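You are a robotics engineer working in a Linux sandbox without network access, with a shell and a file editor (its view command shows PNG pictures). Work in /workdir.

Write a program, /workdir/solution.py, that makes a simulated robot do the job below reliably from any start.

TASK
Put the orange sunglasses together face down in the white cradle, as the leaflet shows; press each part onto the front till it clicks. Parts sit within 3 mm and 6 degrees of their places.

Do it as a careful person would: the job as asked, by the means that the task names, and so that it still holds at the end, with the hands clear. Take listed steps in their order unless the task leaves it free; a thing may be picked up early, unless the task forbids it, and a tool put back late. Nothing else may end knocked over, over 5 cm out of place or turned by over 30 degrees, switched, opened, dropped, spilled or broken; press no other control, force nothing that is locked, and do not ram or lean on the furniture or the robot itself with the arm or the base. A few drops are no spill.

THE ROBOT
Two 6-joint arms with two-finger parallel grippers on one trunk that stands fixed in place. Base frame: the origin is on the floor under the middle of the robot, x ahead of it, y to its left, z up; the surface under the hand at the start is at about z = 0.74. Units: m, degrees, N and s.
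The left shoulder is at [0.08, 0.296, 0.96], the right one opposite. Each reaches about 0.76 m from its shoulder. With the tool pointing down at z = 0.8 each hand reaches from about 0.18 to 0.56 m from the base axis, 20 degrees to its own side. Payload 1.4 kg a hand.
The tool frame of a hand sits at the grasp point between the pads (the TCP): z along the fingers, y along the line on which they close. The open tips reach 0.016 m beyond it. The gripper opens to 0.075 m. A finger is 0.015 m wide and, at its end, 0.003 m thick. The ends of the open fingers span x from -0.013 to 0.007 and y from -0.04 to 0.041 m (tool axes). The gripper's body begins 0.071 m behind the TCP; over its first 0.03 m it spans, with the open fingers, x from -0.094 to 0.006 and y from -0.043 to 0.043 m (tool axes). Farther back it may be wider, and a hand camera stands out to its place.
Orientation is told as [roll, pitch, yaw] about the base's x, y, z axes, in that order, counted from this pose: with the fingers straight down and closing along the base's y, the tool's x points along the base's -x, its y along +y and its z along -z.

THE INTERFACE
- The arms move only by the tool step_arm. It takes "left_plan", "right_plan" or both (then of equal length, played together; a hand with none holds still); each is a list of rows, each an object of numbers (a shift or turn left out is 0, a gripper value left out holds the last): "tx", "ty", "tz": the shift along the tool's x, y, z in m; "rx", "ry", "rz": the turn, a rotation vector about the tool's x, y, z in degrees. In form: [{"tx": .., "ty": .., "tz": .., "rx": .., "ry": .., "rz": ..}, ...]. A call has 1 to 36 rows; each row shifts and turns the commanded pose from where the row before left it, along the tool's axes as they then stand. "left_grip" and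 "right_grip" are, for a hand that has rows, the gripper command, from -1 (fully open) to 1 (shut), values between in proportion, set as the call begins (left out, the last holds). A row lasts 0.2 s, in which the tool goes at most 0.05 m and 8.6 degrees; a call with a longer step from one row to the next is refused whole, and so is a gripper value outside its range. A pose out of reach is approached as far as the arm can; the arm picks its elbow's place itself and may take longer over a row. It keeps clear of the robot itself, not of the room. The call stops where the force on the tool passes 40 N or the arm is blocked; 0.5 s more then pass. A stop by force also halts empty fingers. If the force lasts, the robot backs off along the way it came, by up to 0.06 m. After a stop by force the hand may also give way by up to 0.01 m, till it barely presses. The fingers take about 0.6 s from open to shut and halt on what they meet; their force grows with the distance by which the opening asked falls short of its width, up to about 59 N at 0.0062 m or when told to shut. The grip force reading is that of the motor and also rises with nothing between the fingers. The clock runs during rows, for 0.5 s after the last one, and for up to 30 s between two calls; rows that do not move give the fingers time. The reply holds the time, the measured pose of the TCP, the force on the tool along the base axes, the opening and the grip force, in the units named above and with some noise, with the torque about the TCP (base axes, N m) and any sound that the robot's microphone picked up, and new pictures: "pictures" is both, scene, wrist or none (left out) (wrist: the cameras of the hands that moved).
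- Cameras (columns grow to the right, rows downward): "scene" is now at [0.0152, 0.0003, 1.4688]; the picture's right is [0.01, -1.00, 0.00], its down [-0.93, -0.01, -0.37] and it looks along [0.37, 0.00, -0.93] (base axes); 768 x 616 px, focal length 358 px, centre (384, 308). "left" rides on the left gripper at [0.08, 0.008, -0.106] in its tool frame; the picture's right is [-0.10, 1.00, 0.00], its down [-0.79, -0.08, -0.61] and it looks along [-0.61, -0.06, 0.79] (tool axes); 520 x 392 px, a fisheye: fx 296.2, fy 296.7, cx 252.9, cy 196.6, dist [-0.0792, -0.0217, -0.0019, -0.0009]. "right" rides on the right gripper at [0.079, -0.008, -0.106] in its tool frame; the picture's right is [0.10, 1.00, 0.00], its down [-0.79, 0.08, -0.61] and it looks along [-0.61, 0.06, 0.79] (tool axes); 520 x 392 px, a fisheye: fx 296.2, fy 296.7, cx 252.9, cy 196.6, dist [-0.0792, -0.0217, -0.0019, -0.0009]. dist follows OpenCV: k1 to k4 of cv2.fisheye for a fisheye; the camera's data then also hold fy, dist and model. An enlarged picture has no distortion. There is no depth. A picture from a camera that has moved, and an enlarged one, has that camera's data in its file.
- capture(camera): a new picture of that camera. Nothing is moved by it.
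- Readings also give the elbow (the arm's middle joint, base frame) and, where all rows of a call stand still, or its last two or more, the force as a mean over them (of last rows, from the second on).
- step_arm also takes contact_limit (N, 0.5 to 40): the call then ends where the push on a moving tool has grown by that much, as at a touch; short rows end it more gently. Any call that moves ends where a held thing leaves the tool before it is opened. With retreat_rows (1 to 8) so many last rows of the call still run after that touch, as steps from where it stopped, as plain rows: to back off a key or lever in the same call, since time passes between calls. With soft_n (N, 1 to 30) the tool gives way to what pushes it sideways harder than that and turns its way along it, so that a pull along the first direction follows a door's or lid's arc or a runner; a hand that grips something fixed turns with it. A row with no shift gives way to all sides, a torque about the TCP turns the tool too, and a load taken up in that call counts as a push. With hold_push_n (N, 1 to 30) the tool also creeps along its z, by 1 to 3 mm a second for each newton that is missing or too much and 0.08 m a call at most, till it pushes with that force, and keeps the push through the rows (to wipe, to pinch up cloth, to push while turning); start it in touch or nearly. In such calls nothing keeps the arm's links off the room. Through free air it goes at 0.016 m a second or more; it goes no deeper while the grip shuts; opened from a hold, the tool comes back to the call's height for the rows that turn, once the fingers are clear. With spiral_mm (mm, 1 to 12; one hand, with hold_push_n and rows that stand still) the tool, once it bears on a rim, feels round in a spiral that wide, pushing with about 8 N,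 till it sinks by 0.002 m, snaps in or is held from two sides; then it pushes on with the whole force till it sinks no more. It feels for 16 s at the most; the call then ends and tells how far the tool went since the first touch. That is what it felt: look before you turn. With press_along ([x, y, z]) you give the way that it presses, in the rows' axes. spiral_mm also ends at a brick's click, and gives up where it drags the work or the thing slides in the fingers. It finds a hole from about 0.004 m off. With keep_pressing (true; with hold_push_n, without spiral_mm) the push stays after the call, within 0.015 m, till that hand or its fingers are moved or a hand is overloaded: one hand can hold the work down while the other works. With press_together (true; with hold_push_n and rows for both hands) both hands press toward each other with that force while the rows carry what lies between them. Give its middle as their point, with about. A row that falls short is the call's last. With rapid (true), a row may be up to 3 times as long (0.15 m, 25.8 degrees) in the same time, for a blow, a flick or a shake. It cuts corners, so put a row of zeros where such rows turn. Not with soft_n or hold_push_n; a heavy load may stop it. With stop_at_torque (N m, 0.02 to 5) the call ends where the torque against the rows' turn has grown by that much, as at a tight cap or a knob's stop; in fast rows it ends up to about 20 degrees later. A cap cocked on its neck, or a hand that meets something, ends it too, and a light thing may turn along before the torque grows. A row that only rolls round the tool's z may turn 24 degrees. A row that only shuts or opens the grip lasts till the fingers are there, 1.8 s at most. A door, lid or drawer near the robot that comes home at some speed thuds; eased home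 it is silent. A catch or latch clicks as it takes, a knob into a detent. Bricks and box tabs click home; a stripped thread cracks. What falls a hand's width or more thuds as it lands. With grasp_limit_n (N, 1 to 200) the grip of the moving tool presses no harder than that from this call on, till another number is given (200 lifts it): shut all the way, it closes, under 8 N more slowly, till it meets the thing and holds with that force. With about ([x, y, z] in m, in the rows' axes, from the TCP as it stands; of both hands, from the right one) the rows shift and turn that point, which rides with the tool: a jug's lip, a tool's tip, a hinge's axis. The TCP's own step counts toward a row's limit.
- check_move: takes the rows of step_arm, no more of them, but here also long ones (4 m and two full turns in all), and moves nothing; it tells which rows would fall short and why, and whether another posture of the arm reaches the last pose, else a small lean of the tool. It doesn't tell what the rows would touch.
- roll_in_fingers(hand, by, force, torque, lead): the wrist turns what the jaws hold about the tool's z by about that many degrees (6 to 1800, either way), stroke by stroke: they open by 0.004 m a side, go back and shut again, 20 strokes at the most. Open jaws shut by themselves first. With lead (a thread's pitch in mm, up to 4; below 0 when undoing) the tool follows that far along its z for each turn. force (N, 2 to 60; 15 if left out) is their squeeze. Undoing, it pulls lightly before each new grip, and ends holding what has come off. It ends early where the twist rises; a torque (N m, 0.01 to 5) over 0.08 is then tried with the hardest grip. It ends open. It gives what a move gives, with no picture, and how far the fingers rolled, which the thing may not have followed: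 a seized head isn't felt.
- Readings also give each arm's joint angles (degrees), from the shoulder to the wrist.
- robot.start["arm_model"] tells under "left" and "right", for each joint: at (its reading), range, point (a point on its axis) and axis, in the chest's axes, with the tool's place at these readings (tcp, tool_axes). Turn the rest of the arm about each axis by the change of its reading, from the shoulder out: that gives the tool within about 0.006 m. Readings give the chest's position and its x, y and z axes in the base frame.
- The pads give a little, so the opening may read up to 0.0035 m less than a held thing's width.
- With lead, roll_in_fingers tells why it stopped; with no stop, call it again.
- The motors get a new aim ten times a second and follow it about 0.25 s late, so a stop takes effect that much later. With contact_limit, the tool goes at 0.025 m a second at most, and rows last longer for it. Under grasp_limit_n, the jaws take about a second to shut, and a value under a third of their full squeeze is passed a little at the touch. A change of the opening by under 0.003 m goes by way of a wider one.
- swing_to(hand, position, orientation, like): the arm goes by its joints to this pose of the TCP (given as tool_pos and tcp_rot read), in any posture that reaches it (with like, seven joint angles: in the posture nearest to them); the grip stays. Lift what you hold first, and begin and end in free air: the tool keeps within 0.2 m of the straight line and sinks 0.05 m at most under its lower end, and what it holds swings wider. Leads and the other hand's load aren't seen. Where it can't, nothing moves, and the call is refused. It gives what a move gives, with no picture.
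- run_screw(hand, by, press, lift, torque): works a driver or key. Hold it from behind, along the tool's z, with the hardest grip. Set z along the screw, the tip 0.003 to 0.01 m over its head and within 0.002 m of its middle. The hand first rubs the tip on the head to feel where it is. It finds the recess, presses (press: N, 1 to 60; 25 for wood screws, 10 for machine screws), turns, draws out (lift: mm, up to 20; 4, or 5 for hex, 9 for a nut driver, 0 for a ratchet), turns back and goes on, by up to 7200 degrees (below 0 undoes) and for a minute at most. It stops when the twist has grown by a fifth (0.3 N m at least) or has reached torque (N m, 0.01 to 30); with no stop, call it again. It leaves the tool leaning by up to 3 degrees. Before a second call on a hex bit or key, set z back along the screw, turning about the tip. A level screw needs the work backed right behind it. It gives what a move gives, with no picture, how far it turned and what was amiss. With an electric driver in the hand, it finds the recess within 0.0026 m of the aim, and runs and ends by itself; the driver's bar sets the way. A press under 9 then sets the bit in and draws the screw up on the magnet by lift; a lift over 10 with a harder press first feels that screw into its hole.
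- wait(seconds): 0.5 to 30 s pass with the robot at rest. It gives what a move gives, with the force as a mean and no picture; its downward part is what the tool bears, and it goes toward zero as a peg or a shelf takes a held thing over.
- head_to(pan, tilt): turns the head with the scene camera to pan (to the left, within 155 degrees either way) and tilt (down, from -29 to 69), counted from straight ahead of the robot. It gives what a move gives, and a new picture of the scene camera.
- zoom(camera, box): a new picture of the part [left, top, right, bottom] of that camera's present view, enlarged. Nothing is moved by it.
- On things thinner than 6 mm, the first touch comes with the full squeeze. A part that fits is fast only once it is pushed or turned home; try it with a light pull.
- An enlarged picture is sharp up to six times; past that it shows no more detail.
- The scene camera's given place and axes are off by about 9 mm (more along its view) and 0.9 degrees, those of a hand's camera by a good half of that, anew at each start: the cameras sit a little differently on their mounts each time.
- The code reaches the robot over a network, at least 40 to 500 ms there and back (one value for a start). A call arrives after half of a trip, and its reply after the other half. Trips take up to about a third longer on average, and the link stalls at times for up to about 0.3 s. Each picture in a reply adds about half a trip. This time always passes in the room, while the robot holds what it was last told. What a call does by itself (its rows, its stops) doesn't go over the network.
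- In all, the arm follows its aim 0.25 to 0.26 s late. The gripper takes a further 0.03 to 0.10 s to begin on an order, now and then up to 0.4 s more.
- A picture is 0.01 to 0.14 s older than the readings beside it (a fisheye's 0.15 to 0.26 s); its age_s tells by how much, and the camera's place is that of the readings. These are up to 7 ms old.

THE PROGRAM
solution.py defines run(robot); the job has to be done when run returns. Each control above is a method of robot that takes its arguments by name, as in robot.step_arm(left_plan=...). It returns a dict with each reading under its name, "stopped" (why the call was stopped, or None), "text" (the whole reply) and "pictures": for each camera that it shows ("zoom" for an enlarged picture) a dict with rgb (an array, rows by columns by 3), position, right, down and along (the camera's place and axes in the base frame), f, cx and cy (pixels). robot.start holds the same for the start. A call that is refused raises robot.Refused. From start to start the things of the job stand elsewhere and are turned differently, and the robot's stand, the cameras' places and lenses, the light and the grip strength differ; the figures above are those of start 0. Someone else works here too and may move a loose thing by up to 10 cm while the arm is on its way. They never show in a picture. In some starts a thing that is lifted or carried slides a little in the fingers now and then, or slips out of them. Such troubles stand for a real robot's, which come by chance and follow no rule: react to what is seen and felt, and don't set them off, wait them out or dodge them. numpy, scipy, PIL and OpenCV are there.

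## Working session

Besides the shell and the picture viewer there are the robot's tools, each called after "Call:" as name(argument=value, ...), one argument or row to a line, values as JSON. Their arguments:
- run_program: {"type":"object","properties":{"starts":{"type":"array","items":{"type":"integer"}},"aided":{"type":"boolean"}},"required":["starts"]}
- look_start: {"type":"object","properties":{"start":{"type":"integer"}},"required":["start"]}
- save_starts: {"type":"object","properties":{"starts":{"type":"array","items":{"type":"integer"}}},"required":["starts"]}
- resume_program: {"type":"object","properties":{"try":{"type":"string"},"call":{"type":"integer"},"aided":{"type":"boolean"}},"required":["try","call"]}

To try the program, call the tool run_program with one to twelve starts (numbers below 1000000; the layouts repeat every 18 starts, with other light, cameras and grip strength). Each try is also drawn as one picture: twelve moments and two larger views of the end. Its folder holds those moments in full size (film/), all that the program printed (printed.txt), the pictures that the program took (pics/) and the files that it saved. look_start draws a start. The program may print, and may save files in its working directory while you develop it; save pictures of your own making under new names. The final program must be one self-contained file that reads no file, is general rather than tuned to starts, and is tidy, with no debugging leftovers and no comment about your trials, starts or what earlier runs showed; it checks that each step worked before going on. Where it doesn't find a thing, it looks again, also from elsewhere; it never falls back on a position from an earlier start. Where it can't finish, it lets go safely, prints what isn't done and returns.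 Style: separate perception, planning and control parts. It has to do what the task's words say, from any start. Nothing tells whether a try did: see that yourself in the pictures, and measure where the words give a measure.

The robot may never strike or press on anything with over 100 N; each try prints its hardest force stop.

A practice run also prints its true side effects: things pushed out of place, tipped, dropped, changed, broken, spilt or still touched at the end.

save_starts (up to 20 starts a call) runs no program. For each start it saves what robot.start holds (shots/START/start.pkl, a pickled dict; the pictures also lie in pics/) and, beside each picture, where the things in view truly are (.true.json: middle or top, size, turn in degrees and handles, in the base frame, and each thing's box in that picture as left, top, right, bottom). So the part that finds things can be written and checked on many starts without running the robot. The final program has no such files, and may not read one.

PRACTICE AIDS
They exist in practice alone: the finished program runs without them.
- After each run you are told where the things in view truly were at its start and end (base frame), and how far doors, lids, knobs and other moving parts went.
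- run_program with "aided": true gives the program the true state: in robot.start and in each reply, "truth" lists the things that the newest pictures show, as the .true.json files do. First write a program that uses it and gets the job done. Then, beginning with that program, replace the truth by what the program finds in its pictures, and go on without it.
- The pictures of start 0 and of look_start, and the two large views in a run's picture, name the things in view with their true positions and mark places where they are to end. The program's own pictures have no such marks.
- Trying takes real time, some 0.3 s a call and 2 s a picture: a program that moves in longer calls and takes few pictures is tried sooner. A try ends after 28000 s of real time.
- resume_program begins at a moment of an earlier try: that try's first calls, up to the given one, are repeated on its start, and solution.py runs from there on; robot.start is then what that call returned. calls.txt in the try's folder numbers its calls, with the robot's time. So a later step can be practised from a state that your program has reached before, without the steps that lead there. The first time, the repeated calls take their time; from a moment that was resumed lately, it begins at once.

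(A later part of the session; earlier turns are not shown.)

```bash
cd /workdir && cat src/30_scene.py src/35_eye.py
```

```text
# ======================================================================================
# Perception: finding the things with the scene camera
# ======================================================================================

WORK_AREA = np.array([[0.08, -0.62], [0.85, 0.58]])
HEAD_POSES = [(0, 57), (22, 55), (-22, 55), (0, 45), (0, 67)]  # pan and tilt
CELL = 0.004


def without_big_blobs(mask):
    """What is left of a mask once its broad patches are cut out; it parts small things from big neighbours."""
    filled = np.zeros(mask.shape, np.uint8)
    outlines = cv2.findContours(np.uint8(mask), cv2.RETR_EXTERNAL, cv2.CHAIN_APPROX_SIMPLE)[0]
    cv2.drawContours(filled, outlines, -1, 1, -1)
    broad = widened(1 - widened(1 - filled, 7), 8)
    return mask & (broad == 0)


def colour_masks(view):
    """Masks of each tone, from strict to lenient."""
    red, green, blue = cv2.split(cv2.GaussianBlur(view.rgb, (0, 0), 0.6) / np.float32(GREY))
    light = (red + green + blue) / 3
    around = cv2.medianBlur(np.clip(light * 100, 1, 255).astype(np.uint8), 61) / 100
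    warmth = (red - blue) / (red + blue + 0.1)
    verdure = (green - red) / (green + red + 0.1)
    smooth = cv2.GaussianBlur(light, (0, 0), 1.2)
    flat = np.hypot(*np.gradient(smooth)) < 0.02 * around
    plain = np.maximum(np.abs(cv2.blur(warmth, (5, 5))), np.abs(cv2.blur(verdure, (5, 5)))) < 0.06
    white = [(light > level * around) & (warmth < 0.15) for level in (1.2, 1.12, 1.06)]
    return {"bare": flat & plain & (np.abs(smooth - around) < 0.12 * around) & (around > 0.55),
            "orange": [warmth > level for level in (0.5, 0.35, 0.2, 0.1)],
            "green": [verdure > level for level in (0.25, 0.12)],
            "black": [(light < level * around) & (verdure < 0.12) & (warmth < 0.2) for level in (0.45, 0.65)],
            "white": white,
            "cream": [without_big_blobs(mask) for mask in white],
            "paper": [(light > 0.9) & (warmth < 0.15) & (cv2.GaussianBlur(warmth, (0, 0), 1.5) > level)
                      for level in (0.025, 0.015, 0.035)]}


def hulls(mask, least_area):
    outlines = cv2.findContours(mask.astype(np.uint8), cv2.RETR_EXTERNAL, cv2.CHAIN_APPROX_SIMPLE)[0]
    found = [cv2.convexHull(outline) for outline in outlines]
    return sorted((hull for hull in found if cv2.contourArea(hull) >= least_area), key=cv2.contourArea)[::-1]


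def extent(points):
    """The middle, the length and width, and the heading of the least rectangle round points."""
    middle, size, heading = cv2.minAreaRect(np.float32(points[:, :2] / MM))
    return np.array(middle) * MM, np.sort(size)[::-1] * MM, heading + 90 * (size[1] > size[0])


def in_work_area(point):
    return bool(np.all((point[:2] > WORK_AREA[0]) & (point[:2] < WORK_AREA[1])))


def find_leaflet(view, masks):
    """The pose of the leaflet's foot, with y pointing behind it, and its outline in the picture."""
    for mask in masks["paper"]:
        for hull in hulls(cv2.morphologyEx(mask.astype(np.uint8), cv2.MORPH_OPEN, np.ones((5, 5))), 4000):
            corners = view.on_plane(cv2.approxPolyDP(hull, 0.03 * cv2.arcLength(hull, True), True), TABLE_Z)
            near = corners[np.argsort(corners[:, 0])[:2]]
            left, right = near[np.argsort(-near[:, 1])]
            if abs(np.linalg.norm(right - left) - LEAFLET_WIDTH) < 0.04 and in_work_area((left + right) / 2):
                heading = np.degrees(np.arctan2(*(right - left)[1::-1]))
                return shift(*(left + right) / 2) @ turn("z", heading), hull
    return None, None


def size_seen(view, kind, place, height):
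    """The length and width of a thing's outline when that is cast on a level plane."""
    pixels = view.project(apply(inverse(view.camera) @ place, kind.shape.points[::4]))
    return extent(view.on_plane(cv2.convexHull(np.float32(pixels)), height))[1]


def bare_share(masks, hull, margin=22):
    """How much bare table there is round an outline."""
    left, top, width, height = cv2.boundingRect(hull)
    return masks["bare"][max(0, top - margin):top + height + margin, max(0, left - margin):left + width + margin].mean()


def candidates(view, masks, kind, height):
    """Level poses at which a blob has about this kind's colour and size, the likeliest first."""
    middle_z = height + kind.shape.middle[2]
    rated = []
    for mask in masks[kind.shape.tone]:
        for hull in hulls(mask, 8):
            middle, size, heading = extent(view.on_plane(hull, middle_z))
            place = shift(*middle, middle_z) @ turn("z", heading) @ shift(*-kind.shape.middle)
            if in_work_area(middle):
                misfit = min(np.abs(np.log((size + 0.012) / (size_seen(view, kind, option, middle_z) + 0.01))) @ [1.5, 1]
                             for option in (place, place @ turned_about_middle(kind.shape, 90)))
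                if misfit < 0.9:
                    rated.append((misfit + 2 * max(0.0, 0.4 - bare_share(masks, hull)), place))
    return [place for _, place in sorted(rated, key=lambda item: item[0])]


def has_colour(view, shape, place):
    """Whether a shape's silhouette is as orange or as black as it should be, which wood and shadows are not."""
    inside = shape.draw(view, place)
    if shape.tone == "orange":
        return np.median(view.tone("orange")[inside > 0]) > 0.27
    ring = widened(inside, view.focal / 70) > widened(inside, view.focal / 300)
    return shape.tone != "black" or np.median(view.rgb[inside > 0]) < 0.65 * np.median(view.rgb[ring])


def middle_of(kind, place):
    return apply(place, kind.shape.middle)


class Scene:
    """What the head's camera sees of the table."""

    def __init__(self, robot):
        self.robot = robot
        self.view = self.balance = self.masks = self.leaflet = self.leaflet_outline = None

    def look(self, pan, tilt):
        picture = self.robot.head_to(pan=pan, tilt=tilt)["pictures"]["scene"]
        self.balance = View(picture).balance()
        self.view = View(picture, self.balance)
        self.masks = colour_masks(self.view)
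        leaflet, self.leaflet_outline = find_leaflet(self.view, self.masks)
        self.leaflet = self.leaflet if leaflet is None else leaflet

    def printed(self, point):
        """Whether what seems to be at a point is a picture on the leaflet."""
        if self.leaflet_outline is None:
            return False
        pixel = self.view.project(apply(inverse(self.view.camera), point))
        _, behind, above = apply(inverse(self.leaflet), point)
        return (cv2.pointPolygonTest(self.leaflet_outline, tuple(map(float, pixel)), False) > 0
                and behind > above * LEAFLET_DEPTH / 2 / LEAFLET_HEIGHT - 0.01)

    def shows(self, kind, place):
        """Whether the picture has a kind's colour where such a thing is thought to be."""
        pixels = self.view.project(apply(inverse(self.view.camera) @ place, kind.shape.points))
        return self.view.lookup(widened(np.uint8(self.masks[kind.shape.tone][-1]), 3), pixels).mean() > 0.8

    def chart(self, height):
        """A grid of points at a height, and for each whether bare table is seen in its direction."""
        grid = np.stack(np.meshgrid(np.arange(0.1, 0.75, CELL), np.arange(-0.5, 0.5, CELL), height), -1)[:, :, 0]
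        pixels = self.view.project(apply(inverse(self.view.camera), grid.reshape(-1, 3)))
        bare = self.view.lookup(self.masks["bare"], pixels) & self.view.contains(pixels, 4)
        return grid, np.uint8(bare).reshape(grid.shape[:2])

    def free_spots(self, radius, count=10):
        """Points on the table, well spread, with nothing but bare table within a radius."""
        grid, bare = self.chart(TABLE_Z)
        room = CELL * cv2.distanceTransform(np.pad(bare, 1), cv2.DIST_L2, 5)[1:-1, 1:-1]
        spots = []
        for point in sorted(grid[room > radius], key=lambda point: np.hypot(point[0] - 0.36, 0.5 * point[1])):
            if len(spots) < count and all(np.linalg.norm(point - spot) > 0.06 for spot in spots):
                spots.append(point)
        return spots

    def clutter(self, kind, place):
        """Points on the tops of the low things that stand round a part."""
        grid, bare = self.chart(CRADLE.rests[0])
        points = grid[widened(bare, 2) == 0]
        points = points[np.linalg.norm(points - place[:3, 3], axis=1) < 0.16]
        to_camera = inverse(self.view.camera)
        itself = widened(kind.shape.draw(self.view, to_camera @ place), 9)
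        return points[self.view.lookup(itself, self.view.project(apply(to_camera, points))) == 0]

    def enlarge(self, points, margin):
        box = self.view.box_around(apply(inverse(self.view.camera), points), margin, 104)
        return View(self.robot.zoom(camera="scene", box=box)["pictures"]["zoom"], self.balance)

    def at_height(self, kind, place, height):
        """Where a thing that was seen at a pose would be if it rested at another height."""
        sight = middle_of(kind, place) - self.view.camera[:3, 3]
        return shift(*sight * (height - place[2, 3]) / sight[2]) @ place

    def in_line(self, point, others):
        """Whether any of the others is seen in nearly the same direction as a point."""
        camera = self.view.camera[:3, 3]
        return any(np.linalg.norm(np.cross(unit(point - camera), other - camera)) < 0.02 for other in others)

    def confirm(self, kind, guess):
        """The pose of a thing near a guess, by an enlarged picture, or None."""
        view = self.enlarge(apply(guess, kind.shape.points), 0.03)
        fit = acquire_part(kind, [(kind.shape, view, None)], inverse(view.camera) @ guess, 0.025,
                           np.arange(0, kind.period, 7.5), (0.03, 0.03, 0.02, 0.015, 0.015, 0.3))
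        if fit.support < 0.6 or not has_colour(view, kind.shape, fit.place):
            return None
        seen = view.camera @ fit.place
        if is_tilted(seen):
            height = np.mean(kind.rests) + 0.006 * (kind is BAR)
        else:
            height = min(kind.rests, key=lambda rest: abs(rest - seen[2, 3]) + 0.008 * (rest != kind.rests[0]))
            seen = levelled(seen)
        middle = view.on_plane(view.project(middle_of(kind, fit.place)), height + kind.shape.middle[2])[0]
        return pose(seen[:3, :3], middle) @ shift(*-kind.shape.middle)

    def find(self, kind, count=1, ignore=lambda point: False, spare_tries=4):
        """The poses of up to so many things of a kind."""
        found, tried = [], []
        for guess in candidates(self.view, self.masks, kind, kind.rests[0]):
            middle = middle_of(kind, guess)
            if len(found) == count or len(tried) >= count + spare_tries:
                break
            if self.printed(middle) or ignore(middle) or self.in_line(middle, tried):
                continue
            tried.append(middle)
            place = self.confirm(kind, guess)
            if place is not None:
                middle = middle_of(kind, place)
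                if not ignore(middle) and not self.in_line(middle, [middle_of(kind, other) for other in found]):
                    found.append(place)
        return found

# ======================================================================================
# Perception: measuring with a hand's camera
# ======================================================================================

LEAST_FIELD = 0.075  # a closer look would show the shapes' flaws rather than more detail
FLAT = (0.002, 0.002, 1e-4, 1e-3, 1e-3, 0.03)  # the slack of a thing that can only slide on a plane


def find_shoulder(view, place):
    """How far below its supposed place a temple ends: the grey tang breaks the orange along its near edge."""
    heights = np.arange(0.035, -0.025, -0.0002)
    near = np.sign(inverse(place)[1, 3]) * 0.005
    line = np.c_[np.zeros_like(heights), np.full_like(heights, near), heights]
    tone = view.lookup(view.tone("orange"), view.project(apply(place, line)))
    ends = heights[tone < 0.55 * np.median(tone[:80])]
    return -ends[0] if len(ends) else 0.0


class Work:
    """The cradle and what has been put together in it so far."""

    def __init__(self, cradle):
        self.cradle = cradle
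        self.play = np.eye(4)  # how the front lies in the cradle
        self.done = []  # the steps whose parts are in

    def place_of(self, step):
        return self.cradle @ self.play @ step.seat

    def holds(self, point):
        """Whether a point lies over the cradle."""
        return bool(np.all(np.abs(apply(inverse(self.cradle), point)[:2]) < [0.088, 0.046]))

    def offset(self):
        """How far the ends of the front are from the middle of their play."""
        ends = np.outer(SIDES, [0.06, 0, 0])
        return np.abs(apply(self.play, ends) - ends).max()

    def sights(self, view, place, hidden):
        """Sights of the cradle, the front and its lenses, for the cradle at a pose in the camera's frame."""
        def covering(shapes, mask):
            drawn = np.zeros_like(mask)
            for shape, seat in shapes:
                shape.draw(view, place @ seat, drawn)
            return mask | widened(drawn, view.focal / 150)

        if not self.done:
            return [(CRADLE.shape, view, hidden)]
        glazed = [np.sign(step.seat[0, 3]) for step in self.done if step.kind is LENS]
        front = front_shape([side for side in SIDES if side not in glazed], WALL_Z + 0.5, self.play)
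        hidden = covering([(step.kind.shape, self.play @ step.seat) for step in self.done
                           if step.kind not in (FRONT, LENS)], hidden)
        walls = (CRADLE.shape, view, front.draw(view, place, hidden.copy()))
        if not glazed:
            return [walls, (front, view, hidden)]
        lenses, sockets = glazing_shape(glazed, self.play), Shape(socket_prisms(self.play), "orange", spacing=20)
        return [walls, (front, view, covering([(lenses, np.eye(4))], hidden)),
                (lenses, view, covering([(sockets, np.eye(4))], hidden))]


class Eye:
    """The camera of a hand."""

    def __init__(self, robot, hand):
        self.robot, self.hand = robot, hand
        self.optics = View(robot.start["pictures"][hand.side])
        self.given_mount = inverse(hand.read_tool) @ self.optics.camera
        self.mount = self.given_mount
        self.balance = None

    def capture(self):
        return View(self.robot.capture(camera=self.hand.side)["pictures"][self.hand.side], self.balance)

    def enlarge(self, points, margin):
        """An enlarged picture of points that are given in the base frame."""
        points = apply(inverse(self.camera), points)
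        least = LEAST_FIELD * self.optics.focal / np.linalg.norm(points.mean(0))
        box = self.optics.box_around(points, margin, max(least, 80))
        return View(self.robot.zoom(camera=self.hand.side, box=box)["pictures"]["zoom"], self.balance)

    def balance_colours(self):
        self.balance = self.capture().balance()

    @property
    def camera(self):
        return self.hand.tool @ self.mount

    def covered(self, view, load=None):
        """A mask of what the gripper hides, and the load in it."""
        tool = inverse(self.mount)
        mask = finger_shape(self.hand.opening + 0.0005, whole=True).draw(view, tool)
        if load:
            load.kind.whole.draw(view, tool @ load.place, mask)
        return widened(mask, 2 + view.focal / 200)

    def finger_sight(self):
        """An enlarged picture of the fingertips as they stand, with their roots masked."""
        given = inverse(self.given_mount)
        tips = np.array([[0.007, -0.042, 0.016], [0.007, 0.042, 0.016], [0.007, 0.0, -0.024]])
        box = self.optics.box_around(apply(given, tips), 0.012, 80)
        view = View(self.robot.zoom(camera=self.hand.side, box=box)["pictures"]["zoom"])
        roots = np.zeros(view.size[::-1], np.uint8)
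        roots[int(view.project(apply(given, tips[2]))[1]):] = 1
        return finger_shape(self.hand.opening), view, roots

    def calibrate(self, sights, least):
        """Finds how the camera sits on the hand from sights of the fingers; tells whether it did."""
        given = inverse(self.given_mount)
        slack = (0.004,) * 3 + (0.006,) * 3
        first = acquire(sights[:1], given, 0.016, (0,), slack)
        fit = refine(sights, first.place, given, slack, (14, 10, 8, 5, 3, 3, 2))
        note('calib', round(fit.support, 2), tw(given @ inverse(fit.place)))
        if fit.support > least:
            self.mount = inverse(fit.place)
        return fit.support > least

    def learn(self, fit, cradle):
        """Corrects the arm's model by a fit of the cradle."""
        seen = self.camera @ fit.place
        axes = np.kron(np.eye(2), seen[:3, :3])
        spread = np.array([0.003, 0.003, 0.002, 0.005, 0.005, 0.01])
        doubt = np.linalg.inv(fit.information / 10 + np.eye(6)) + np.diag(spread ** 2)
        self.hand.chain.learn(self.hand.angles, seen, cradle, axes @ doubt @ axes.T)

    def locate(self, kind, expected, cradle, span, yaws=(0,)):
        """The pose of a part within span of where it is expected, or None. A big one's size tells its height."""
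        points = apply(expected, kind.shape.points)
        view = self.enlarge(points, span + 0.008)
        hidden = self.covered(view)
        if kind is TEMPLE or points[:, 2].max() < cradle[2, 3]:  # of the same colour, or in the way
            other = FRONT.shape if kind is TEMPLE else cradle_top()
            hidden |= widened(other.draw(view, inverse(self.camera) @ cradle), view.focal / 100)
        if kind is TEMPLE:
            slack = (0.02, 0.02, 0.004 if span > 0.005 else 0.001, 0.01, 0.03, 0.05 if span > 0.01 else 0.02)
        else:
            tilt = max(0.01, np.radians(kind.tilt / 3) * is_tilted(expected))
            slack = (0.02, 0.02, 0.0003 if kind is PAD else 0.004, tilt, tilt, 0.3)
        fit = acquire_part(kind, [(kind.shape, view, hidden)], inverse(self.camera) @ expected, span, yaws, slack, True)
        note('locate', round(fit.support, 2), fit.count, pw(self.camera @ fit.place))
        least = (0.55 if span > 0.01 else 0.45) - 0.11 * (kind is PAD)  # colours fade in the hand's shadow
        return self.camera @ fit.place if fit.support > least and fit.count > 40 else None

    def fit_work(self, view, work, hidden, span, tilt):
        """The fit of the cradle with what is in it or, if that has moved, of its walls alone; or None.

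        It corrects the arm's model, too.
        """
        expected = inverse(self.camera) @ work.cradle
        slack = (0.02, 0.02, 0.003 + span / 4, tilt, tilt, 0.2)
        yaws = (0,) if span < 0.02 else (-8, -4, 0, 4, 8)
        best = Fit(expected)
        for count in (3, 1) if work.done else (1,):
            if best.support < 0.7:
                sights = work.sights(view, expected, hidden)[:count]
                rough = acquire(sights[1:] + sights[:1], expected, span, yaws, slack, len(yaws) // 2 + 1).place
                fit = refine(work.sights(view, rough, hidden)[:count], rough, expected, slack, (4, 3, 2, 2))
                best = fit if fit.support > best.support and fit.count > 80 else best
        note(None, self, (round(best.support, 2), tw(inverse(expected) @ best.place)))
        if best.support < 0.55:
            return None
        self.learn(best, work.cradle)
        return best

    def locate_work(self, work, span=0.012, tilt=0.015):
        """The pose of the front, or of its place in the empty cradle, as this hand sees it; or None."""
        view = self.capture()
        hidden = self.covered(view, self.hand.load)
        fit = self.fit_work(view, work, hidden, span, tilt)
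        if fit is None or not work.done:
            return fit and self.camera @ fit.place
        sights = work.sights(view, fit.place, hidden)
        walls = refine(sights[:1], fit.place, fit.place, (0.002, 0.002, 0.001, 0.005, 0.005, 0.03), (4, 3, 2))
        front = refine(sights[1:], walls.place, walls.place, FLAT, (6, 4, 3, 2))
        if front.support < 0.5:
            front = acquire(sights[1:], walls.place, 0.02, (-8, -4, 0, 4, 8), FLAT, level=True)
        note(None, self, (*self.swells, round(walls.support, 2), round(front.support, 2)))
        if front.support < 0.5:
            return None
        place = front.place @ work.play
        work.play = levelled(inverse(walls.place) @ place)
        return self.camera @ place

    def inspect_front(self, work):
        """The fits, in the cradle's frame, of the front if it lies flat and if it may lean; or None."""
        view = self.enlarge(apply(work.cradle, CRADLE.shape.points), 0.008)
        hidden = self.covered(view)
        cradle = self.fit_work(view, work, hidden, 0.012, 0.02)
        if cradle is None:
            return None
        sights = [(front_shape(above=WALL_Z + 0.5), view, hidden)]
        flat = acquire(sights, cradle.place, 0.008, (0,), FLAT, level=True)
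        leaning = refine(sights, flat.place, flat.place, (0.003, 0.003, 0.003, 0.1, 0.1, 0.05))
        for fit in (flat, leaning):
            fit.place = inverse(cradle.place) @ fit.place
        return flat, leaning

    def apart(self, kind, first, second):
        """How far apart two poses of a thing, given in the tool's frame, look across the line of sight."""
        first, second = (apply(inverse(self.mount) @ place, kind.shape.points) for place in (first, second))
        return np.linalg.norm(unit(second) * np.linalg.norm(first, axis=1)[:, None] - first, axis=1).mean()

    def measure_load(self, load, slide, swivel):
        """The fit, in the tool's frame, of the part in the fingers, which may have moved by about so much."""
        shape = load.kind.shape
        view = self.enlarge(apply(self.hand.tool @ load.place, shape.points[shape.points[:, 2] < 0.06]), 0.012)
        sights, expected = [(shape, view, self.covered(view))], inverse(self.mount) @ load.place
        if load.kind is TEMPLE:
            expected = expected @ shift(z=-find_shoulder(view, expected))
        fit = refine(sights, expected, expected, load.slack(slide, swivel), (12, 8, 5, 3, 3, 2))
        for span, slack in ((0.008, load.slack(slide, swivel)), (0.015, load.slack([0.005] * 3, 0.2))):
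            if fit.support < 0.7:
                moved = acquire(sights, expected, span, (0,), slack, keep=1)
                fit = moved if moved.support > fit.support + 0.15 else fit
        fit.place = self.mount @ fit.place
        return fit
```

```bash
cd /workdir && cat src/45_plan.py src/50_hand.py
```

```text
# ======================================================================================
# Planning: grips and routes
# ======================================================================================

DOWN = pose([[0, -1, 0], [-1, 0, 0], [0, 0, -1]])  # the tool over a part, its camera toward the part's -y
FINGER_CORNER = np.array([0.007, 0.0, 0.016])  # the lowest corner of a leaning fingertip
CAMERA = np.array([0.08, 0.0, -0.106])  # roughly, in the tool's frame
CLUTTER_Z = TABLE_Z + 0.04  # all but the temples and the leaflet lie under this height
LIFT, HIGH_LIFT = 0.028, 0.11
FULL_OPENING = 0.0752
STOP_COST = 18.0  # of setting a part down to grip it anew, in degrees of strain


class Step:
    """A part to put in (lengths given in millimetres).

    It has a seat on the front, a depth by which it goes in, a height at which it hangs free of
    all, and a move from its seat (as seen from the hand) after which it would stand on something
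    firm, with the leeway that it has there.
    """

    def __init__(self, kind, seat, depth, hover, beside=None, leeway=1.5):
        self.kind, self.seat, self.beside = kind, shift(*np.array(seat) * MM), beside
        self.depth, self.hover, self.leeway = depth * MM, hover * MM, leeway * MM
        self.name = {1: "right ", 0: "", -1: "left "}[np.sign(seat[0])] + kind.name


STEPS = [Step(FRONT, (0, 0, 0), WALL_Z, 7, turn("z", 5)),
         *[Step(LENS, (side * LENS_X, 0, LEDGE_Z), FACE_Z - LEDGE_Z, 14) for side in SIDES],
         Step(PAD, (0, 11.5, FACE_Z), PEG, 11, shift(0.004)),
         Step(BAR, (0, 26, FACE_Z), PEG, 16, shift(0, 0.007)),
         *[Step(TEMPLE, (-side * 66.8, 15.2, SOCKET_Z), TANG, 14, shift(-side * 0.005, -0.034, (WALL_Z - SOCKET_Z) * MM), 3)
           for side in SIDES]]


class Grip:
    """A way to hold a part: the tool's pose in the part's frame, and the openings (given in millimetres).

    The fingers lean away from the hand's camera, and may roll to one side. Not every grip leaves
    room to put the part in its seat; the others serve to fetch it.
    """

    def __init__(self, heading, lean, forward, height, width=0, clearance=0, roll=0, fits_seat=True, reach=45, slant=0):
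        self.heading, self.lean, self.slant = heading, lean, slant + max(lean, -2 * lean) + 2 * abs(roll)
        self.fits_seat, self.reach = fits_seat and not roll and lean >= 0, reach * MM
        height += abs(roll) / 8 + max(0, -lean) / 5
        self.width, self.opening = width * MM, (width + 2 * clearance) * MM
        self.tool = (turn("z", heading) @ shift(0, forward * MM, height * MM) @ DOWN
                     @ turn("x", roll) @ turn("y", -lean) @ shift(*-FINGER_CORNER))
        self.standoff = self.tool @ shift(z=-self.reach)

    def is_like(self, other):
        return (self.heading, self.width) == (other.heading, other.width)


def grips_of(kind, lean):
    """The grips on a kind of part at one lean."""
    sin, cos = np.sin(np.radians(lean)), np.cos(np.radians(lean))
    rolls = (0,) if lean % 10 else (0, 12, -12)
    if kind is FRONT and 0 <= lean <= 25:  # by the bridge, through the rims
        return [Grip(heading, lean, 0.15 * lean - 7, 0.7, 21.5, 6) for heading in (0, 180)]
    if kind is LENS and lean <= 25:  # by its long edges, or by its ends
        return ([Grip(heading, lean, 0.1 * lean - 7.5, 1.2, 40.7, 6) for heading in (90, -90)]
                + [Grip(heading, lean, 0.1 * lean - 7.5, 1.2, 51.7, 6, fits_seat=False) for heading in (0, 180)])
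    if kind is PAD and lean <= 40:  # by its body, short of the legs, or by the ends of these
        return ([Grip(0, lean, 9 * sin / cos - 4, 4.3, 12.9, 7, roll) for roll in rolls]
                + [Grip(180, lean, min(0.36 * lean - 13.5, -7), 4.3, 12.9, 8, roll) for roll in rolls]
                + [Grip(heading, lean, 7 * sin / cos + forward, 3.5, 21.6, 6, 0, False, slant=12)
                   for heading, forward in ((0, -25.5), (180, 11.5)) if lean >= 0])
    if kind is BAR and lean <= 40:  # beside its middle, where the nose pad leaves room, or by an end
        return ([Grip(heading, lean, 9 + 9.5 * sin / cos, 3.5, 9, 7) for heading in (90, -90)]
                + [Grip(heading, lean, -26, 3.5, 9, 7, roll, False) for heading in (90, -90) for roll in rolls]
                + [Grip(heading, lean, 28, 3.5, 9, 7, 0, False) for heading in (90, -90) if lean <= 10])
    if kind is TEMPLE and lean >= 10:  # as low as its hook allows
        return [Grip(0, lean, 8 * sin - 7 * cos, 74 - 7 * sin - 8 * cos, 5, 13, reach=85)]
    return []


class Load:
    """A part in the fingers: its pose in the tool's frame, how it was taken, and the opening that holds it."""

    def __init__(self, kind, place, grip, width):
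        self.kind, self.place, self.grip, self.width = kind, place, grip, width
        self.gauged = False  # whether a touch has shown how far it reaches out of the fingers
        self.slid = 0.0  # how far a temple has seemed to slide up since it was gripped or gauged

    def squared(self):
        """The pose with the part's flat sides laid against the pads."""
        if self.kind in (FRONT, LENS):
            return self.place
        ideal, pinch = inverse(self.grip.tool), self.grip.tool @ shift(*FINGER_CORNER)
        off = to_twist(shift(*-FINGER_CORNER) @ self.place @ pinch) * [1, 0, 1, 0, 1, 0]
        return shift(*FINGER_CORNER) @ from_twist(off) @ shift(*-FINGER_CORNER) @ ideal

    def slack(self, slide, swivel):
        """How the part may move, along and about its own axes: flat sides keep lying against the pads."""
        if self.kind in (FRONT, LENS):
            return np.r_[slide, swivel, swivel, 0.05]
        if self.kind is TEMPLE:  # a swivel looks like a slide, and is told from it by touch
            return np.array([0.001, 0.0002, 0.002, 0.002, 0.015, 0.005])
        across = np.abs(self.grip.tool[:3, 1]) > 0.7
        return np.r_[np.where(across, 0.001, slide), np.where(across, swivel, [0.015, 0.015, 0.03])]

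    def raise_foot(self, rise, camera):
        """Corrects the pose along a camera's ray, so that the part rises.

        As far as that takes back a seeming slide, the part has swivelled between the pads instead.
        """
        ray = unit(self.place[:3, 3] - camera[:3, 3])
        ray /= ray @ self.place[:3, 2]
        swivel = np.median([0, rise, -self.slid]) * (ray @ self.place[:3, 1]) / self.grip.tool[2, 3]
        self.place, self.slid = shift(*ray * rise) @ self.place @ turn("x", np.degrees(swivel)), 0.0

    def box(self):
        points = apply(self.place, self.kind.whole.points)
        return np.array([points.min(0), points.max(0)])


def hand_boxes(opening):
    """Boxes round the fingertips, the fingers, the body, the wrist and the camera (tool frame)."""
    half = opening / 2
    return [np.array(box) for box in (
        [[-0.015, -half - 0.005, 0.005], [0.008, half + 0.005, 0.016]],
        [[-0.035, -half - 0.010, -0.015], [0.008, half + 0.010, 0.005]],
        [[-0.054, -half - 0.018, -0.035], [0.008, half + 0.018, -0.015]],
        [[-0.075, -half - 0.027, -0.065], [0.008, half + 0.027, -0.035]],
        [[-0.096, -0.046, -0.280], [0.012, 0.046, -0.065]],
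        [[0.012, -0.025, -0.135], [0.105, 0.025, -0.088]])]


def corners_at(tools, boxes):
    """For each pose of the tool, where the corners of its boxes are."""
    corners = np.array([[x, y, z] for box in boxes for x in box[:, 0] for y in box[:, 1] for z in box[:, 2]])
    return corners @ tools[:, :3, :3].transpose(0, 2, 1) + tools[:, None, :3, 3]


def leaflet_points(foot):
    across, up = np.meshgrid(np.linspace(-0.5, 0.5, 22), np.linspace(0, 1, 15))
    points = np.stack([across * LEAFLET_WIDTH, up * LEAFLET_DEPTH / 2, up * LEAFLET_HEIGHT], -1)
    return apply(foot, points.reshape(-1, 3))


def gap_to(obstacles, tools, boxes):
    """For each pose of the tool, the least distance from its boxes to the obstacles' points."""
    gaps = np.ones(len(tools))
    if len(obstacles):
        local = ((obstacles[None] - tools[:, None, :3, 3]) @ tools[:, :3, :3]).astype(np.float32)
        for low, high in np.float32(boxes):
            outside = np.maximum(np.maximum(low - local, local - high), 0)
            gaps = np.minimum(gaps, np.sqrt(np.einsum("tpc,tpc->tp", outside, outside).min(1)))
    return gaps


def gap_to_body(chain, angles, boxes):
    """For each posture, how far the boxes keep off the plate that the arms stand on, and off the shoulders."""
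    x, y, z = np.moveaxis(corners_at(chain.forward(angles, as_read=True)[0], boxes), -1, 0)
    plate = np.maximum(x - 0.168, z - 0.848)
    shoulder = np.hypot(np.maximum(x - 0.08, 0), np.abs(y) - 0.296) - 0.056 + 0.25 * np.abs(z - 0.965)
    return np.minimum(plate, np.maximum(shoulder, z - 1.04)).min(1)


def is_blinded(tools):
    """For each pose of the tool, whether the top of that plate lies between its camera and its fingertips."""
    sight = np.linspace(CAMERA, [0.025, 0, 0.03], 12)
    x, _, z = np.moveaxis(corners_at(tools, np.stack([sight, sight], 1)), -1, 0)
    return np.any((x < 0.172) & (z < 0.882), 1)


def height_to_spare(tools, boxes):
    """How far the boxes keep over the low things, but for a cone round each end of the way."""
    paths = corners_at(tools, boxes)
    floor = np.full(paths.shape[:2], CLUTTER_Z + 0.012)
    for end in (paths[0], paths[-1]):
        away = np.linalg.norm(paths[..., :2] - end[:, :2], axis=2)
        floor = np.minimum(floor, end[:, 2] - 0.003 + 1.2 * np.maximum(away - 0.015, 0))
    return (paths[..., 2] - floor).min()


def between(postures, step):
    """Postures along straight lines through the given ones, at most step degrees apart."""
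    legs = [np.linspace(a, b, int(np.abs(b - a).max() / step) + 2)[1:] for a, b in zip(postures, postures[1:])]
    return np.vstack([postures[0], *legs])


def plan_route(chain, start, goal, boxes, obstacles):
    """The lowest way from one posture to another that keeps clear of everything, or None."""
    def detour(part, shoulder, elbow):
        return np.clip(start + part * (goal - start) + [0, -shoulder, elbow, shoulder - elbow, 0, 0], *chain.limits)

    routes = [[start, goal]] + [[start, detour(ease, shoulder, elbow), detour(1 - ease, shoulder, elbow), goal]
                                for shoulder, elbow in DETOURS for ease in (0.15, 0.0)]
    ends = gap_to(obstacles, chain.forward([start, goal])[0], boxes)
    for wanted in (0.03, 0.012):
        for route in routes:
            postures = between(route, 2.0)
            tools = chain.forward(postures)[0]
            from_ends = np.linalg.norm(tools[:, None, :3, 3] - tools[[0, -1], :3, 3], axis=2)
            needed = np.minimum(wanted, (0.7 * ends + 0.3 * from_ends).min(1))
            if (height_to_spare(tools, boxes) >= 0 and np.all(gap_to(obstacles, tools, boxes) >= needed)
                    and np.all((gap_to_body(chain, postures, boxes) > 0) | (from_ends.min(1) < 0.02))):
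                return route
    return None


DETOURS = sorted(((shoulder, elbow) for shoulder in (2, 5, 8, 12, 18, 26, 36, 48) for elbow in (-12, 0, 10, 22, 36, 52)),
                 key=lambda item: item[0] + 0.3 * abs(item[1] - 0.5 * item[0]))


def strain_of(chain, tools, opening, obstacles):
    """How awkward each pose of the tool is for the arm, in degrees; infinite where it won't do.

    A nearly straight elbow counts as awkward, as the arm then stops less exactly.
    """
    flat = tools.reshape(-1, 4, 4)
    angles, reached = chain.solve(flat)
    spare = np.minimum(angles - chain.limits[0], chain.limits[1] - angles).min(1)
    strain = np.maximum(0, 8 - spare) + 0.7 * np.maximum(0, EASY_ELBOW_BEND - angles[:, 2]) + 100 * is_blinded(flat)
    boxes = hand_boxes(opening)
    if reached.any():
        body = gap_to_body(chain, angles[reached], boxes)
        strain[reached] += 8 * np.maximum(0, 15 - body / MM)
        reached[reached] = (gap_to(obstacles, flat[reached], boxes) > 0.01) & (body > 0)
    return np.where(reached, strain, np.inf).reshape(tools.shape[:-2])


def crowding(clutter, tools, openings):
    """For each pose of the tool, how deep the low things reach into the wedge of its fingers or its line of sight."""
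    local = (clutter - tools[..., None, :3, 3]) @ tools[..., :3, :3]
    x, y, z = np.moveaxis(local, -1, 0)
    back = FINGER_CORNER[2] - z
    depths = [back, 0.007 - x, 0.73 * (x + 0.004 + 0.94 * back), openings[:, None] / 2 + 0.003 + 0.27 * back - np.abs(y)]
    off_sight = np.linalg.norm(np.cross(local - [0, 0, 0.01], unit(CAMERA - [0, 0, 0.01])), axis=-1)
    return np.max(np.maximum(np.min(depths, 0) + 0.003, (0.005 - off_sight) / 2), -1, initial=0)


class Transfer:
    """A hand and a grip that take a part from its source to its seat, or to a stop on the way."""

    def __init__(self, hand, grip, source, stop, cost):
        self.hand, self.grip, self.source, self.stop, self.cost = hand, grip, source, stop, cost


def easiest_transfer(hands, kind, source, seat, stops, obstacles, clutter, failed):
    """The first of the easiest series of up to three transfers, or None. What has failed there is shunned."""
    grips = [grip for lean in range(-15, 60, 5) for grip in grips_of(kind, lean)]
    flips = [turn("z", flip) for flip in range(0, 360, kind.period)]
    places = np.array([[place @ flip for flip in flips] for place in (source, seat, *stops)])
    tools = places[:, :, None] @ np.array([grip.tool for grip in grips])
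    tools = np.stack([tools, raised(tools, LIFT), tools @ shift(z=-grips[0].reach)])
    strains = np.array([strain_of(hand.chain, tools, grips[0].opening, obstacles).max(0) for hand in hands])
    strains += [0.5 * grip.slant for grip in grips]  # by hand, place, flip and grip
    crowded = crowding(clutter, tools[0, 0], np.array([grip.opening for grip in grips]))
    strains[:, 0] += np.minimum(crowded / MM * 8, 100)
    failed = [tried for tried in failed if np.linalg.norm((tried.source - source)[:3, 3]) < 0.015]
    strains[:, 0] += [[[60 * sum(tried.hand is hand and tried.grip.is_like(grip) for tried in failed)
                        for grip in grips]] for hand in hands]
    strains[:, 1] = np.where([grip.fits_seat for grip in grips], 2.5 * strains[:, 1], np.inf)
    costs = 0.4 * (strains.min(2)[:, :, None] + strains[:, None, :, 0])  # by hand, from, to and grip
    legs = costs.min((0, 3))
    onward = legs[:, 1] + STOP_COST
    onward = np.minimum(onward, (legs + onward).min(1) + STOP_COST)
    onward[:2] = np.inf, 0
    totals = costs[:, 0] + onward[:, None]
    hand, stop, grip = np.unravel_index(np.argmin(totals), totals.shape)
    if not np.isfinite(totals.min()):
        return None
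    return Transfer(hands[hand], grips[grip], places[0, np.argmin(strains[hand, 0, :, grip])],
                    None if stop == 1 else places[stop, 0], totals.min())


def plan_transfer(hands, kind, source, seat, spots, obstacles, clutter, failed):
    """The way to take a part to its seat: directly if that is easy, else by a free spot of the table."""
    direct = easiest_transfer(hands, kind, source, seat, [], obstacles, clutter, failed)
    if direct and direct.cost < STOP_COST + 5 or kind is TEMPLE:
        return direct
    stops = [shift(*spot) @ turn("z", yaw) @ shift(*-kind.shape.middle[:2])
             for spot in spots for yaw in range(0, kind.period, 30)]
    return easiest_transfer(hands, kind, source, seat, stops, obstacles, clutter, failed)


def plan_viewpoint(chain, point, obstacles, headings=(0, 25, -25, 50, -50, 90, -90)):
    """A pose of the tool from which its camera sees a point past the open fingertips, or None."""
    outward = point[:2] - chain.points[0, :2]
    bearing = np.degrees(np.arctan2(outward[1], outward[0]))
    tools = np.array([shift(*point) @ turn("z", bearing - 90 + heading) @ DOWN @ turn("y", -lean) @ shift(-0.01, 0, -back)
                      for lean in range(0, 45, 10) for back in (0.085, 0.135, 0.185) for heading in headings])
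    usable = strain_of(chain, tools, FULL_OPENING + 0.03, obstacles) < 100
    return tools[np.argmax(usable)] if usable.any() else None


def plan_touch(hands, front, opening, obstacles):
    """The hand and the pose of its tool that most easily set a fingertip on each lens, or None."""
    grips = [Grip(0, lean, -5, LEDGE_Z + 4) for lean in range(0, 45, 5)]
    tools = np.array([front @ grip.tool for grip in grips])
    strains = np.array([strain_of(hand.chain, np.stack([tools, raised(tools, HIGH_LIFT)]), opening, obstacles).max(0)
                        for hand in hands]) + [0.5 * grip.slant for grip in grips]
    hand, grip = np.unravel_index(np.argmin(strains), strains.shape)
    return (hands[hand], tools[grip]) if np.isfinite(strains.min()) else None

# ======================================================================================
# Control: one arm with its gripper
# ======================================================================================

STILL = {"tz": 0.0}
SWING = np.array([1.4, 0, 0, 0, 1.4, 1.4])  # takes up the play and friction of the joints that a lift leaves alone
TOUCH_LAG, TOUCH_FORCE = 0.002, 6.0  # a tool that trails its aim so far, or bears so much, rests on something


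class Trouble(Exception):
    """A step did not work out; the job looks again and retries."""


class Unseen(Trouble):
    """The cradle was not made out in a picture."""


class Link:
    """Passes calls on to the robot, and counts the parts that it hears click in and pop out."""

    def __init__(self, robot):
        self.robot, self.start, self.clicks, self.pops = robot, robot.start, 0, 0

    @property
    def fastened(self):
        return self.clicks - self.pops

    def __getattr__(self, name):
        def call(**arguments):
            try:
                reply = getattr(self.robot, name)(**arguments)
            except self.robot.Refused as refusal:
                raise Trouble(f"{name} was refused: {refusal}") from refusal
            heard = " ".join(line for line in reply["text"].splitlines() if line.startswith("heard"))
            self.clicks += heard.count("snap") + heard.count("click")
            self.pops += heard.count("pop")
            if 'pop' in heard: note('POP')
            return reply

        return call


def row_between(start, end):
    step = inverse(start) @ end
    return dict(zip(("tx", "ty", "tz", "rx", "ry", "rz"),
                    map(float, np.r_[step[:3, 3], np.degrees(rotation_vector(step))])))


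def rows_between(start, end, step):
    """Rows along a straight line, each at most step metres long."""
    twist = to_twist(inverse(start) @ end)
    count = int(max(np.linalg.norm(twist[:3]) / step, np.linalg.norm(twist[3:]) / (3 * step))) + 1
    places = [start @ from_twist(twist * part) for part in np.linspace(0, 1, count + 1)]
    return [row_between(a, b) for a, b in zip(places, places[1:])]


class Hand:
    """Moves one tool. Poses are true ones, as far as the chain's errors are known."""

    def __init__(self, robot, side):
        self.robot, self.side = robot, side
        self.chain = Chain(robot.start, side)
        self.reply = robot.start
        self.eye = Eye(robot, self)
        self.load = None
        self.bound_for = None  # after a descent, where the tool would read if nothing held it back

    def reading(self, name):
        return self.reply[f"{self.side}_{name}"]

    @property
    def angles(self):
        return np.array(self.reading("joint angles"))[JOINTS]

    @property
    def opening(self):
        return self.reading("opening")

    @property
    def read_tool(self):
        rotation = Rotation.from_euler("xyz", self.reading("tcp_rot"), degrees=True).as_matrix()
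        return pose(rotation @ np.diag([-1.0, 1.0, -1.0]), self.reading("tool_pos"))

    @property
    def tool(self):
        return self.chain.correction(self.angles) @ self.read_tool

    @property
    def tip_height(self):
        half = self.opening / 2 + 0.002
        return apply(self.tool, [[x, y, 0.016] for x in (-0.004, 0.007) for y in (-half, half)])[:, 2].min()

    @property
    def origin(self):
        """The pose, as read, from which the next rows count."""
        return self.read_tool if self.bound_for is None else self.bound_for

    @property
    def lag(self):
        return self.read_tool[2, 3] - self.origin[2, 3]

    def as_read(self, goal):
        return inverse(self.chain.correction(self.chain.solve(goal)[0])) @ goal

    def play(self, rows, opening=None, **options):
        """Runs rows; it is trouble if the robot stops them or the load gets lost."""
        if opening is not None:
            options[f"{self.side}_grip"] = float(np.clip(1 - 2 * opening / FULL_OPENING, -1, 1))
        if any(row is not STILL for row in rows):
            self.bound_for = None
        for first in range(0, len(rows), 36):
            self.reply = self.robot.step_arm(**{f"{self.side}_plan": rows[first:first + 36]}, **options)
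            if self.load and self.opening < max(self.load.width - 0.003, 0.4 * self.load.width):
                lost, self.load = self.load, None
                raise Trouble(f"the {lost.kind.name} slipped out of the fingers")
            if "out of reach" in self.reply["text"]:
                raise Trouble(f"the {self.side} hand fell short")
            if self.reply["stopped"]:
                raise Trouble(f"the {self.side} hand was stopped: {self.reply['stopped']}")

    def follow(self, route, opening=None):
        """Goes through postures."""
        tools = self.chain.forward(between(route, 3.5), as_read=True)[0]
        rows = [row for a, b in zip(tools, tools[1:]) for row in rows_between(a, b, 0.045)]
        self.play(rows + [STILL] * 2, opening)

    def glide(self, goal, step=0.008):
        """Goes along a straight line."""
        self.play(rows_between(self.origin, self.as_read(goal), step) + [STILL] * 2)

    def swoop(self, aim, run_up, way=UP, step=0.004):
        """Comes in on a pose briskly and from the same side in every joint, so that friction repeats."""
        top = shift(*way * run_up) @ aim
        angles = self.chain.solve(top)[0]
        here, aside = self.chain.forward(np.vstack([angles, angles + SWING]), as_read=True)[0]
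        start, top, end = self.origin, self.as_read(top), self.as_read(aim)
        aside = top @ inverse(here) @ aside
        out = shift(*way * max(0.0, way @ (top - start)[:3, 3])) @ start
        self.play(rows_between(start, out, 0.012) + rows_between(out, aside, 0.02) + [STILL]
                  + rows_between(aside, top, 0.02) + [STILL]
                  + rows_between(top, end, step) + [STILL] * 2)
        short = (self.read_tool - end)[2, 3]
        if short > TOUCH_LAG and self.reading("ft_force")[2] > TOUCH_FORCE:
            self.bound_for = raised(self.read_tool, -short)

    def aim_for(self, goal, gain):
        """A pose that makes up for that part of the present miss of a goal."""
        return self.tool @ from_twist(gain * to_twist(inverse(self.tool) @ goal))

    def is_at(self, goal, sideways=0.0016, in_height=0.0016):
        miss = (self.tool - goal)[:3, 3]
        return np.linalg.norm(miss[:2]) < sideways and abs(miss[2]) < in_height

    def settle(self, goal):
        """Comes down on a goal till the readings agree with it."""
        for gain in (1.0, 1.0, 0.7, 0.6):
            self.swoop(self.aim_for(goal, gain), 0.014)
            if self.is_at(goal):
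                break

    def push(self, motion):
        """Goes on by a small motion in the base frame. What holds the tool back is pressed the harder for it."""
        start = self.origin
        sent = self.chain.correction(self.angles) @ start
        end = self.as_read(motion @ sent) @ inverse(self.as_read(sent)) @ start
        self.play(rows_between(start, end, 0.0025) + [STILL] * 2)
        self.bound_for = end

    def descend(self, distance):
        self.push(shift(z=-distance))

    def land(self, gap):
        """Goes down till it rests on what is thought to lie so far below; tells whether it does."""
        for distance in [gap + 0.0035] + [0.0025] * 6:
            self.descend(distance)
            note('land', round(self.lag * 1e3, 1), self.reading('ft_force'))
            if self.lag > TOUCH_LAG:
                return True
        return False

    def press(self, force, travel):
        """Presses down ever harder till something clicks, or the force or the travel is used up; tells which."""
        floor, clicks = self.read_tool[2, 3] - travel, self.robot.clicks
        while (self.robot.clicks == clicks and self.reading("ft_force")[2] < force and self.lag < force / 1200
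               and self.read_tool[2, 3] > floor):
            self.descend(0.004)
            note('press', round(self.lag * 1e3, 1), self.reading('ft_force'), self.robot.clicks - clicks)
        return self.robot.clicks > clicks

    def shut(self, force):
        self.play([STILL] * 8, 0.0, grasp_limit_n=force)

    def open_to(self, opening):
        self.play([STILL] * 4, opening)

    def release(self):
        """Takes the pressure off, lets go of the load and draws back."""
        if self.lag > TOUCH_LAG:
            self.glide(self.tool)
        load, self.load = self.load, None
        self.open_to(load.width + (0.02 if load.kind is TEMPLE else 0.007))
        self.glide(self.tool @ shift(z=-load.grip.reach) if load.kind is TEMPLE else raised(self.tool, LIFT))
```

```bash
cd /workdir && python3 dev/brief.py 042 | sed -n '150,330p' | grep -v "lies\|File\|~~\|^     " | cut -c1-700; ls runs/042_start2017 runs/042_start2017/pics | head -40
```

```text
   <run_path>.Trouble: the left hand was stopped: stopped in row 15 (left hand): the force on the tool passed its limit at 51 N (the readings are from af
   
   END frame front [0.46, 0.1, 0.769] -90.0 0
   END sun lens [0.392, 0.147, 0.742] 60.0 180
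   END sun lens [0.457, 0.065, 0.767] 91.0 0
   END nose pad [0.552, 0.216, 0.746] 28.0 0
   END brow bar [0.349, -0.092, 0.746] 49.0 0
   END temple arm [0.437, -0.075, 0.82] -59.0 0
   END temple arm [0.469, -0.126, 0.82] -59.0 0
##### 042_start2020
 [32 f15] front left 0 0 0 : sssL(-0.1,-0.3,1.1)  
 [55 f23] front left 0 0 0 : sssL(-0.1,0.8,1.4) 
 [74 f28] front right 25 0 19 : sssL(-0.,-0.,-0.1)  2x(-0.1,1.1,7.2) 1x(1.3,0.6,2.1) G-0.1 4x(-0.6,-0.2,4.5) D0.2 1x(0.1,1.1,-1.1) front ['0.4', '-0.5'] 
 [111 f57] right lens left 0 -90 0 : sssL(-0.1,0.1,0.6) 
 [133 f63] right lens left 0 -90 0 : sssL(-0.5,0.1,-0.1) 
 [153 f69] right lens left 0 -90 0 : sssL(-0.3,-0.,0.4)  3x(-0.3,0.4,4.7) D1.3 F4 P9! H0.9 
 [188 f100] left lens left 0 -90 0 : sssL(0.9,-0.1,1.1)  3x(-0.1,-0.1,4.4) D1.5 F4 P10! H1.1 
 [223 f133] nose pad right 30 0 21 : ** [225 f134] the nose pad is not where it was 
 [231 f135] nose pad right 30 0 21 : ssS-2.8 ssL(0.,0.8,0.3) 
 [305 f186] brow bar left 0 -90 29 (320.0,-40.0,740.0 yaw 0.0: sssL(0.,0.6,1.) 
 [327 f193] brow bar left 0 90 32 (320.0,-36.0,740.0 yaw 30.0: ssss** [337 f197] the fingers missed the brow bar 
 [343 f198] brow bar left 0 90 31 (316.0,-32.0,740.0 yaw 30.0: sssss** [355 f207] the fingers missed the brow bar 
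 [361 f208] brow bar left 0 90 31 (316.0,-32.0,740.0 yaw 30.0: sssss** [373 f217] the fingers missed the brow bar 
 [379 f218] brow bar left 0 90 34 (324.0,-32.0,740.0 yaw 30.0: sssss** [391 f227] the fingers missed the brow bar 
   Traceback (most recent call last):
   <run_path>.Trouble: the fingers missed the brow bar
   
   END frame front [0.41, 0.101, 0.769] -90.0 0
   END sun lens [0.407, 0.067, 0.767] 90.0 0
   END sun lens [0.407, 0.136, 0.767] -91.0 0
   END nose pad [0.389, -0.096, 0.746] -27.0 180
   END brow bar [0.519, -0.01, 0.744] 66.0 90
   END temple arm [0.48, -0.109, 0.82] -84.0 0
   END temple arm [0.487, -0.168, 0.82] -84.0 0
##### 042_start2021
 [32 f15] front left 0 0 0 : sssL(-0.1,0.8,0.2)  
 [55 f23] front left 0 0 0 : sss
 [73 f27] front right 15 0 10 : ssssL(-0.1,0.8,2.3)  2x(0.3,0.5,6.) 1x(-0.1,1.1,1.9) G0.1 6x(0.,0.2,3.6) D2.1 1x(0.1,0.8,1.4)  8x(-1.1,-0.1,5.) D2.0 1x(-0.9,0.5,1.5)  2x(-0.1,-0.1,4.6) D1.6 1x(-0.2,1.5,1.6)  3x(0.2,0.6,4.9) D2.1 1x(0.3,0.3,1.4) front ['0.4', '-0.3'] 
 [155 f96] right lens left 0 -90 0 : sssL(0.8,0.1,0.1) 
 [176 f106] right lens right 5 90 4 : sssL(-1.1,-0.,-0.7) 
 [197 f112] right lens left 0 -90 0 : sssL(-0.1,-0.1,0.8)  3x(-0.2,0.6,5.2) D2.0 F3 P6! H0.4 
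 [232 f147] left lens left 0 -90 0 : sssL(0.,0.,-0.3)  3x(0.5,0.1,3.9) D0.7 F4 P11! H1.0 
 [269 f180] nose pad left 0 180 18 (304.8,22.4,740.0 yaw 150.0: ssS0.4 ssL(0.2,-0.3,1.1) 
 [294 f186] nose pad left 5 0 4 : ssS1.1 ssL(0.3,2.7,-3.3)  2x(0.8,0.1,10.7) 1x(0.2,-0.8,1.6) G4.2 4x(-0.6,-0.5,8.7) D0.5! H0.5 
 [334 f232] brow bar right 20 90 17 : ssssL(0.7,0.2,-0.9) 
 [359 f247] brow bar left 10 -90 9 : sssss** [371 f252] the fingers missed the brow bar 
 [377 f257] brow bar left 25 -90 20 : sssss** [388 f266] the fingers missed the brow bar 
 [394 f271] brow bar left 25 -90 20 : sssss** [405 f280] the fingers missed the brow bar 
 [411 f285] brow bar left 10 -90 9 : ssss** [421 f289] the fingers missed the brow bar 
   Traceback (most recent call last):
   <run_path>.Trouble: the fingers missed the brow bar
   
   END frame front [0.409, 0.051, 0.769] -90.0 0
   END sun lens [0.406, 0.016, 0.767] 89.0 0
   END sun lens [0.407, 0.085, 0.767] 91.0 0
   END nose pad [0.412, 0.051, 0.773] -90.0 0
runs/042_start2017:
calls.txt
film
film.png
fit_000.jpg
fit_001.jpg
fit_002.jpg
fit_003.jpg
fit_004.jpg
fit_005.jpg
fit_006.jpg
fit_007.jpg
fit_008.jpg
fit_009.jpg
fit_010.jpg
fit_011.jpg
fit_012.jpg
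fit_013.jpg
fit_014.jpg
fit_015.jpg
fit_016.jpg
fit_017.jpg
fit_018.jpg
fit_019.jpg
fit_020.jpg
fit_021.jpg
fit_022.jpg
fit_023.jpg
fit_024.jpg
fit_025.jpg
fit_026.jpg
fit_027.jpg
fit_028.jpg
fit_029.jpg
fit_030.jpg
fit_031.jpg
fit_032.jpg
fit_033.jpg
fit_034.jpg
fit_035.jpg
```

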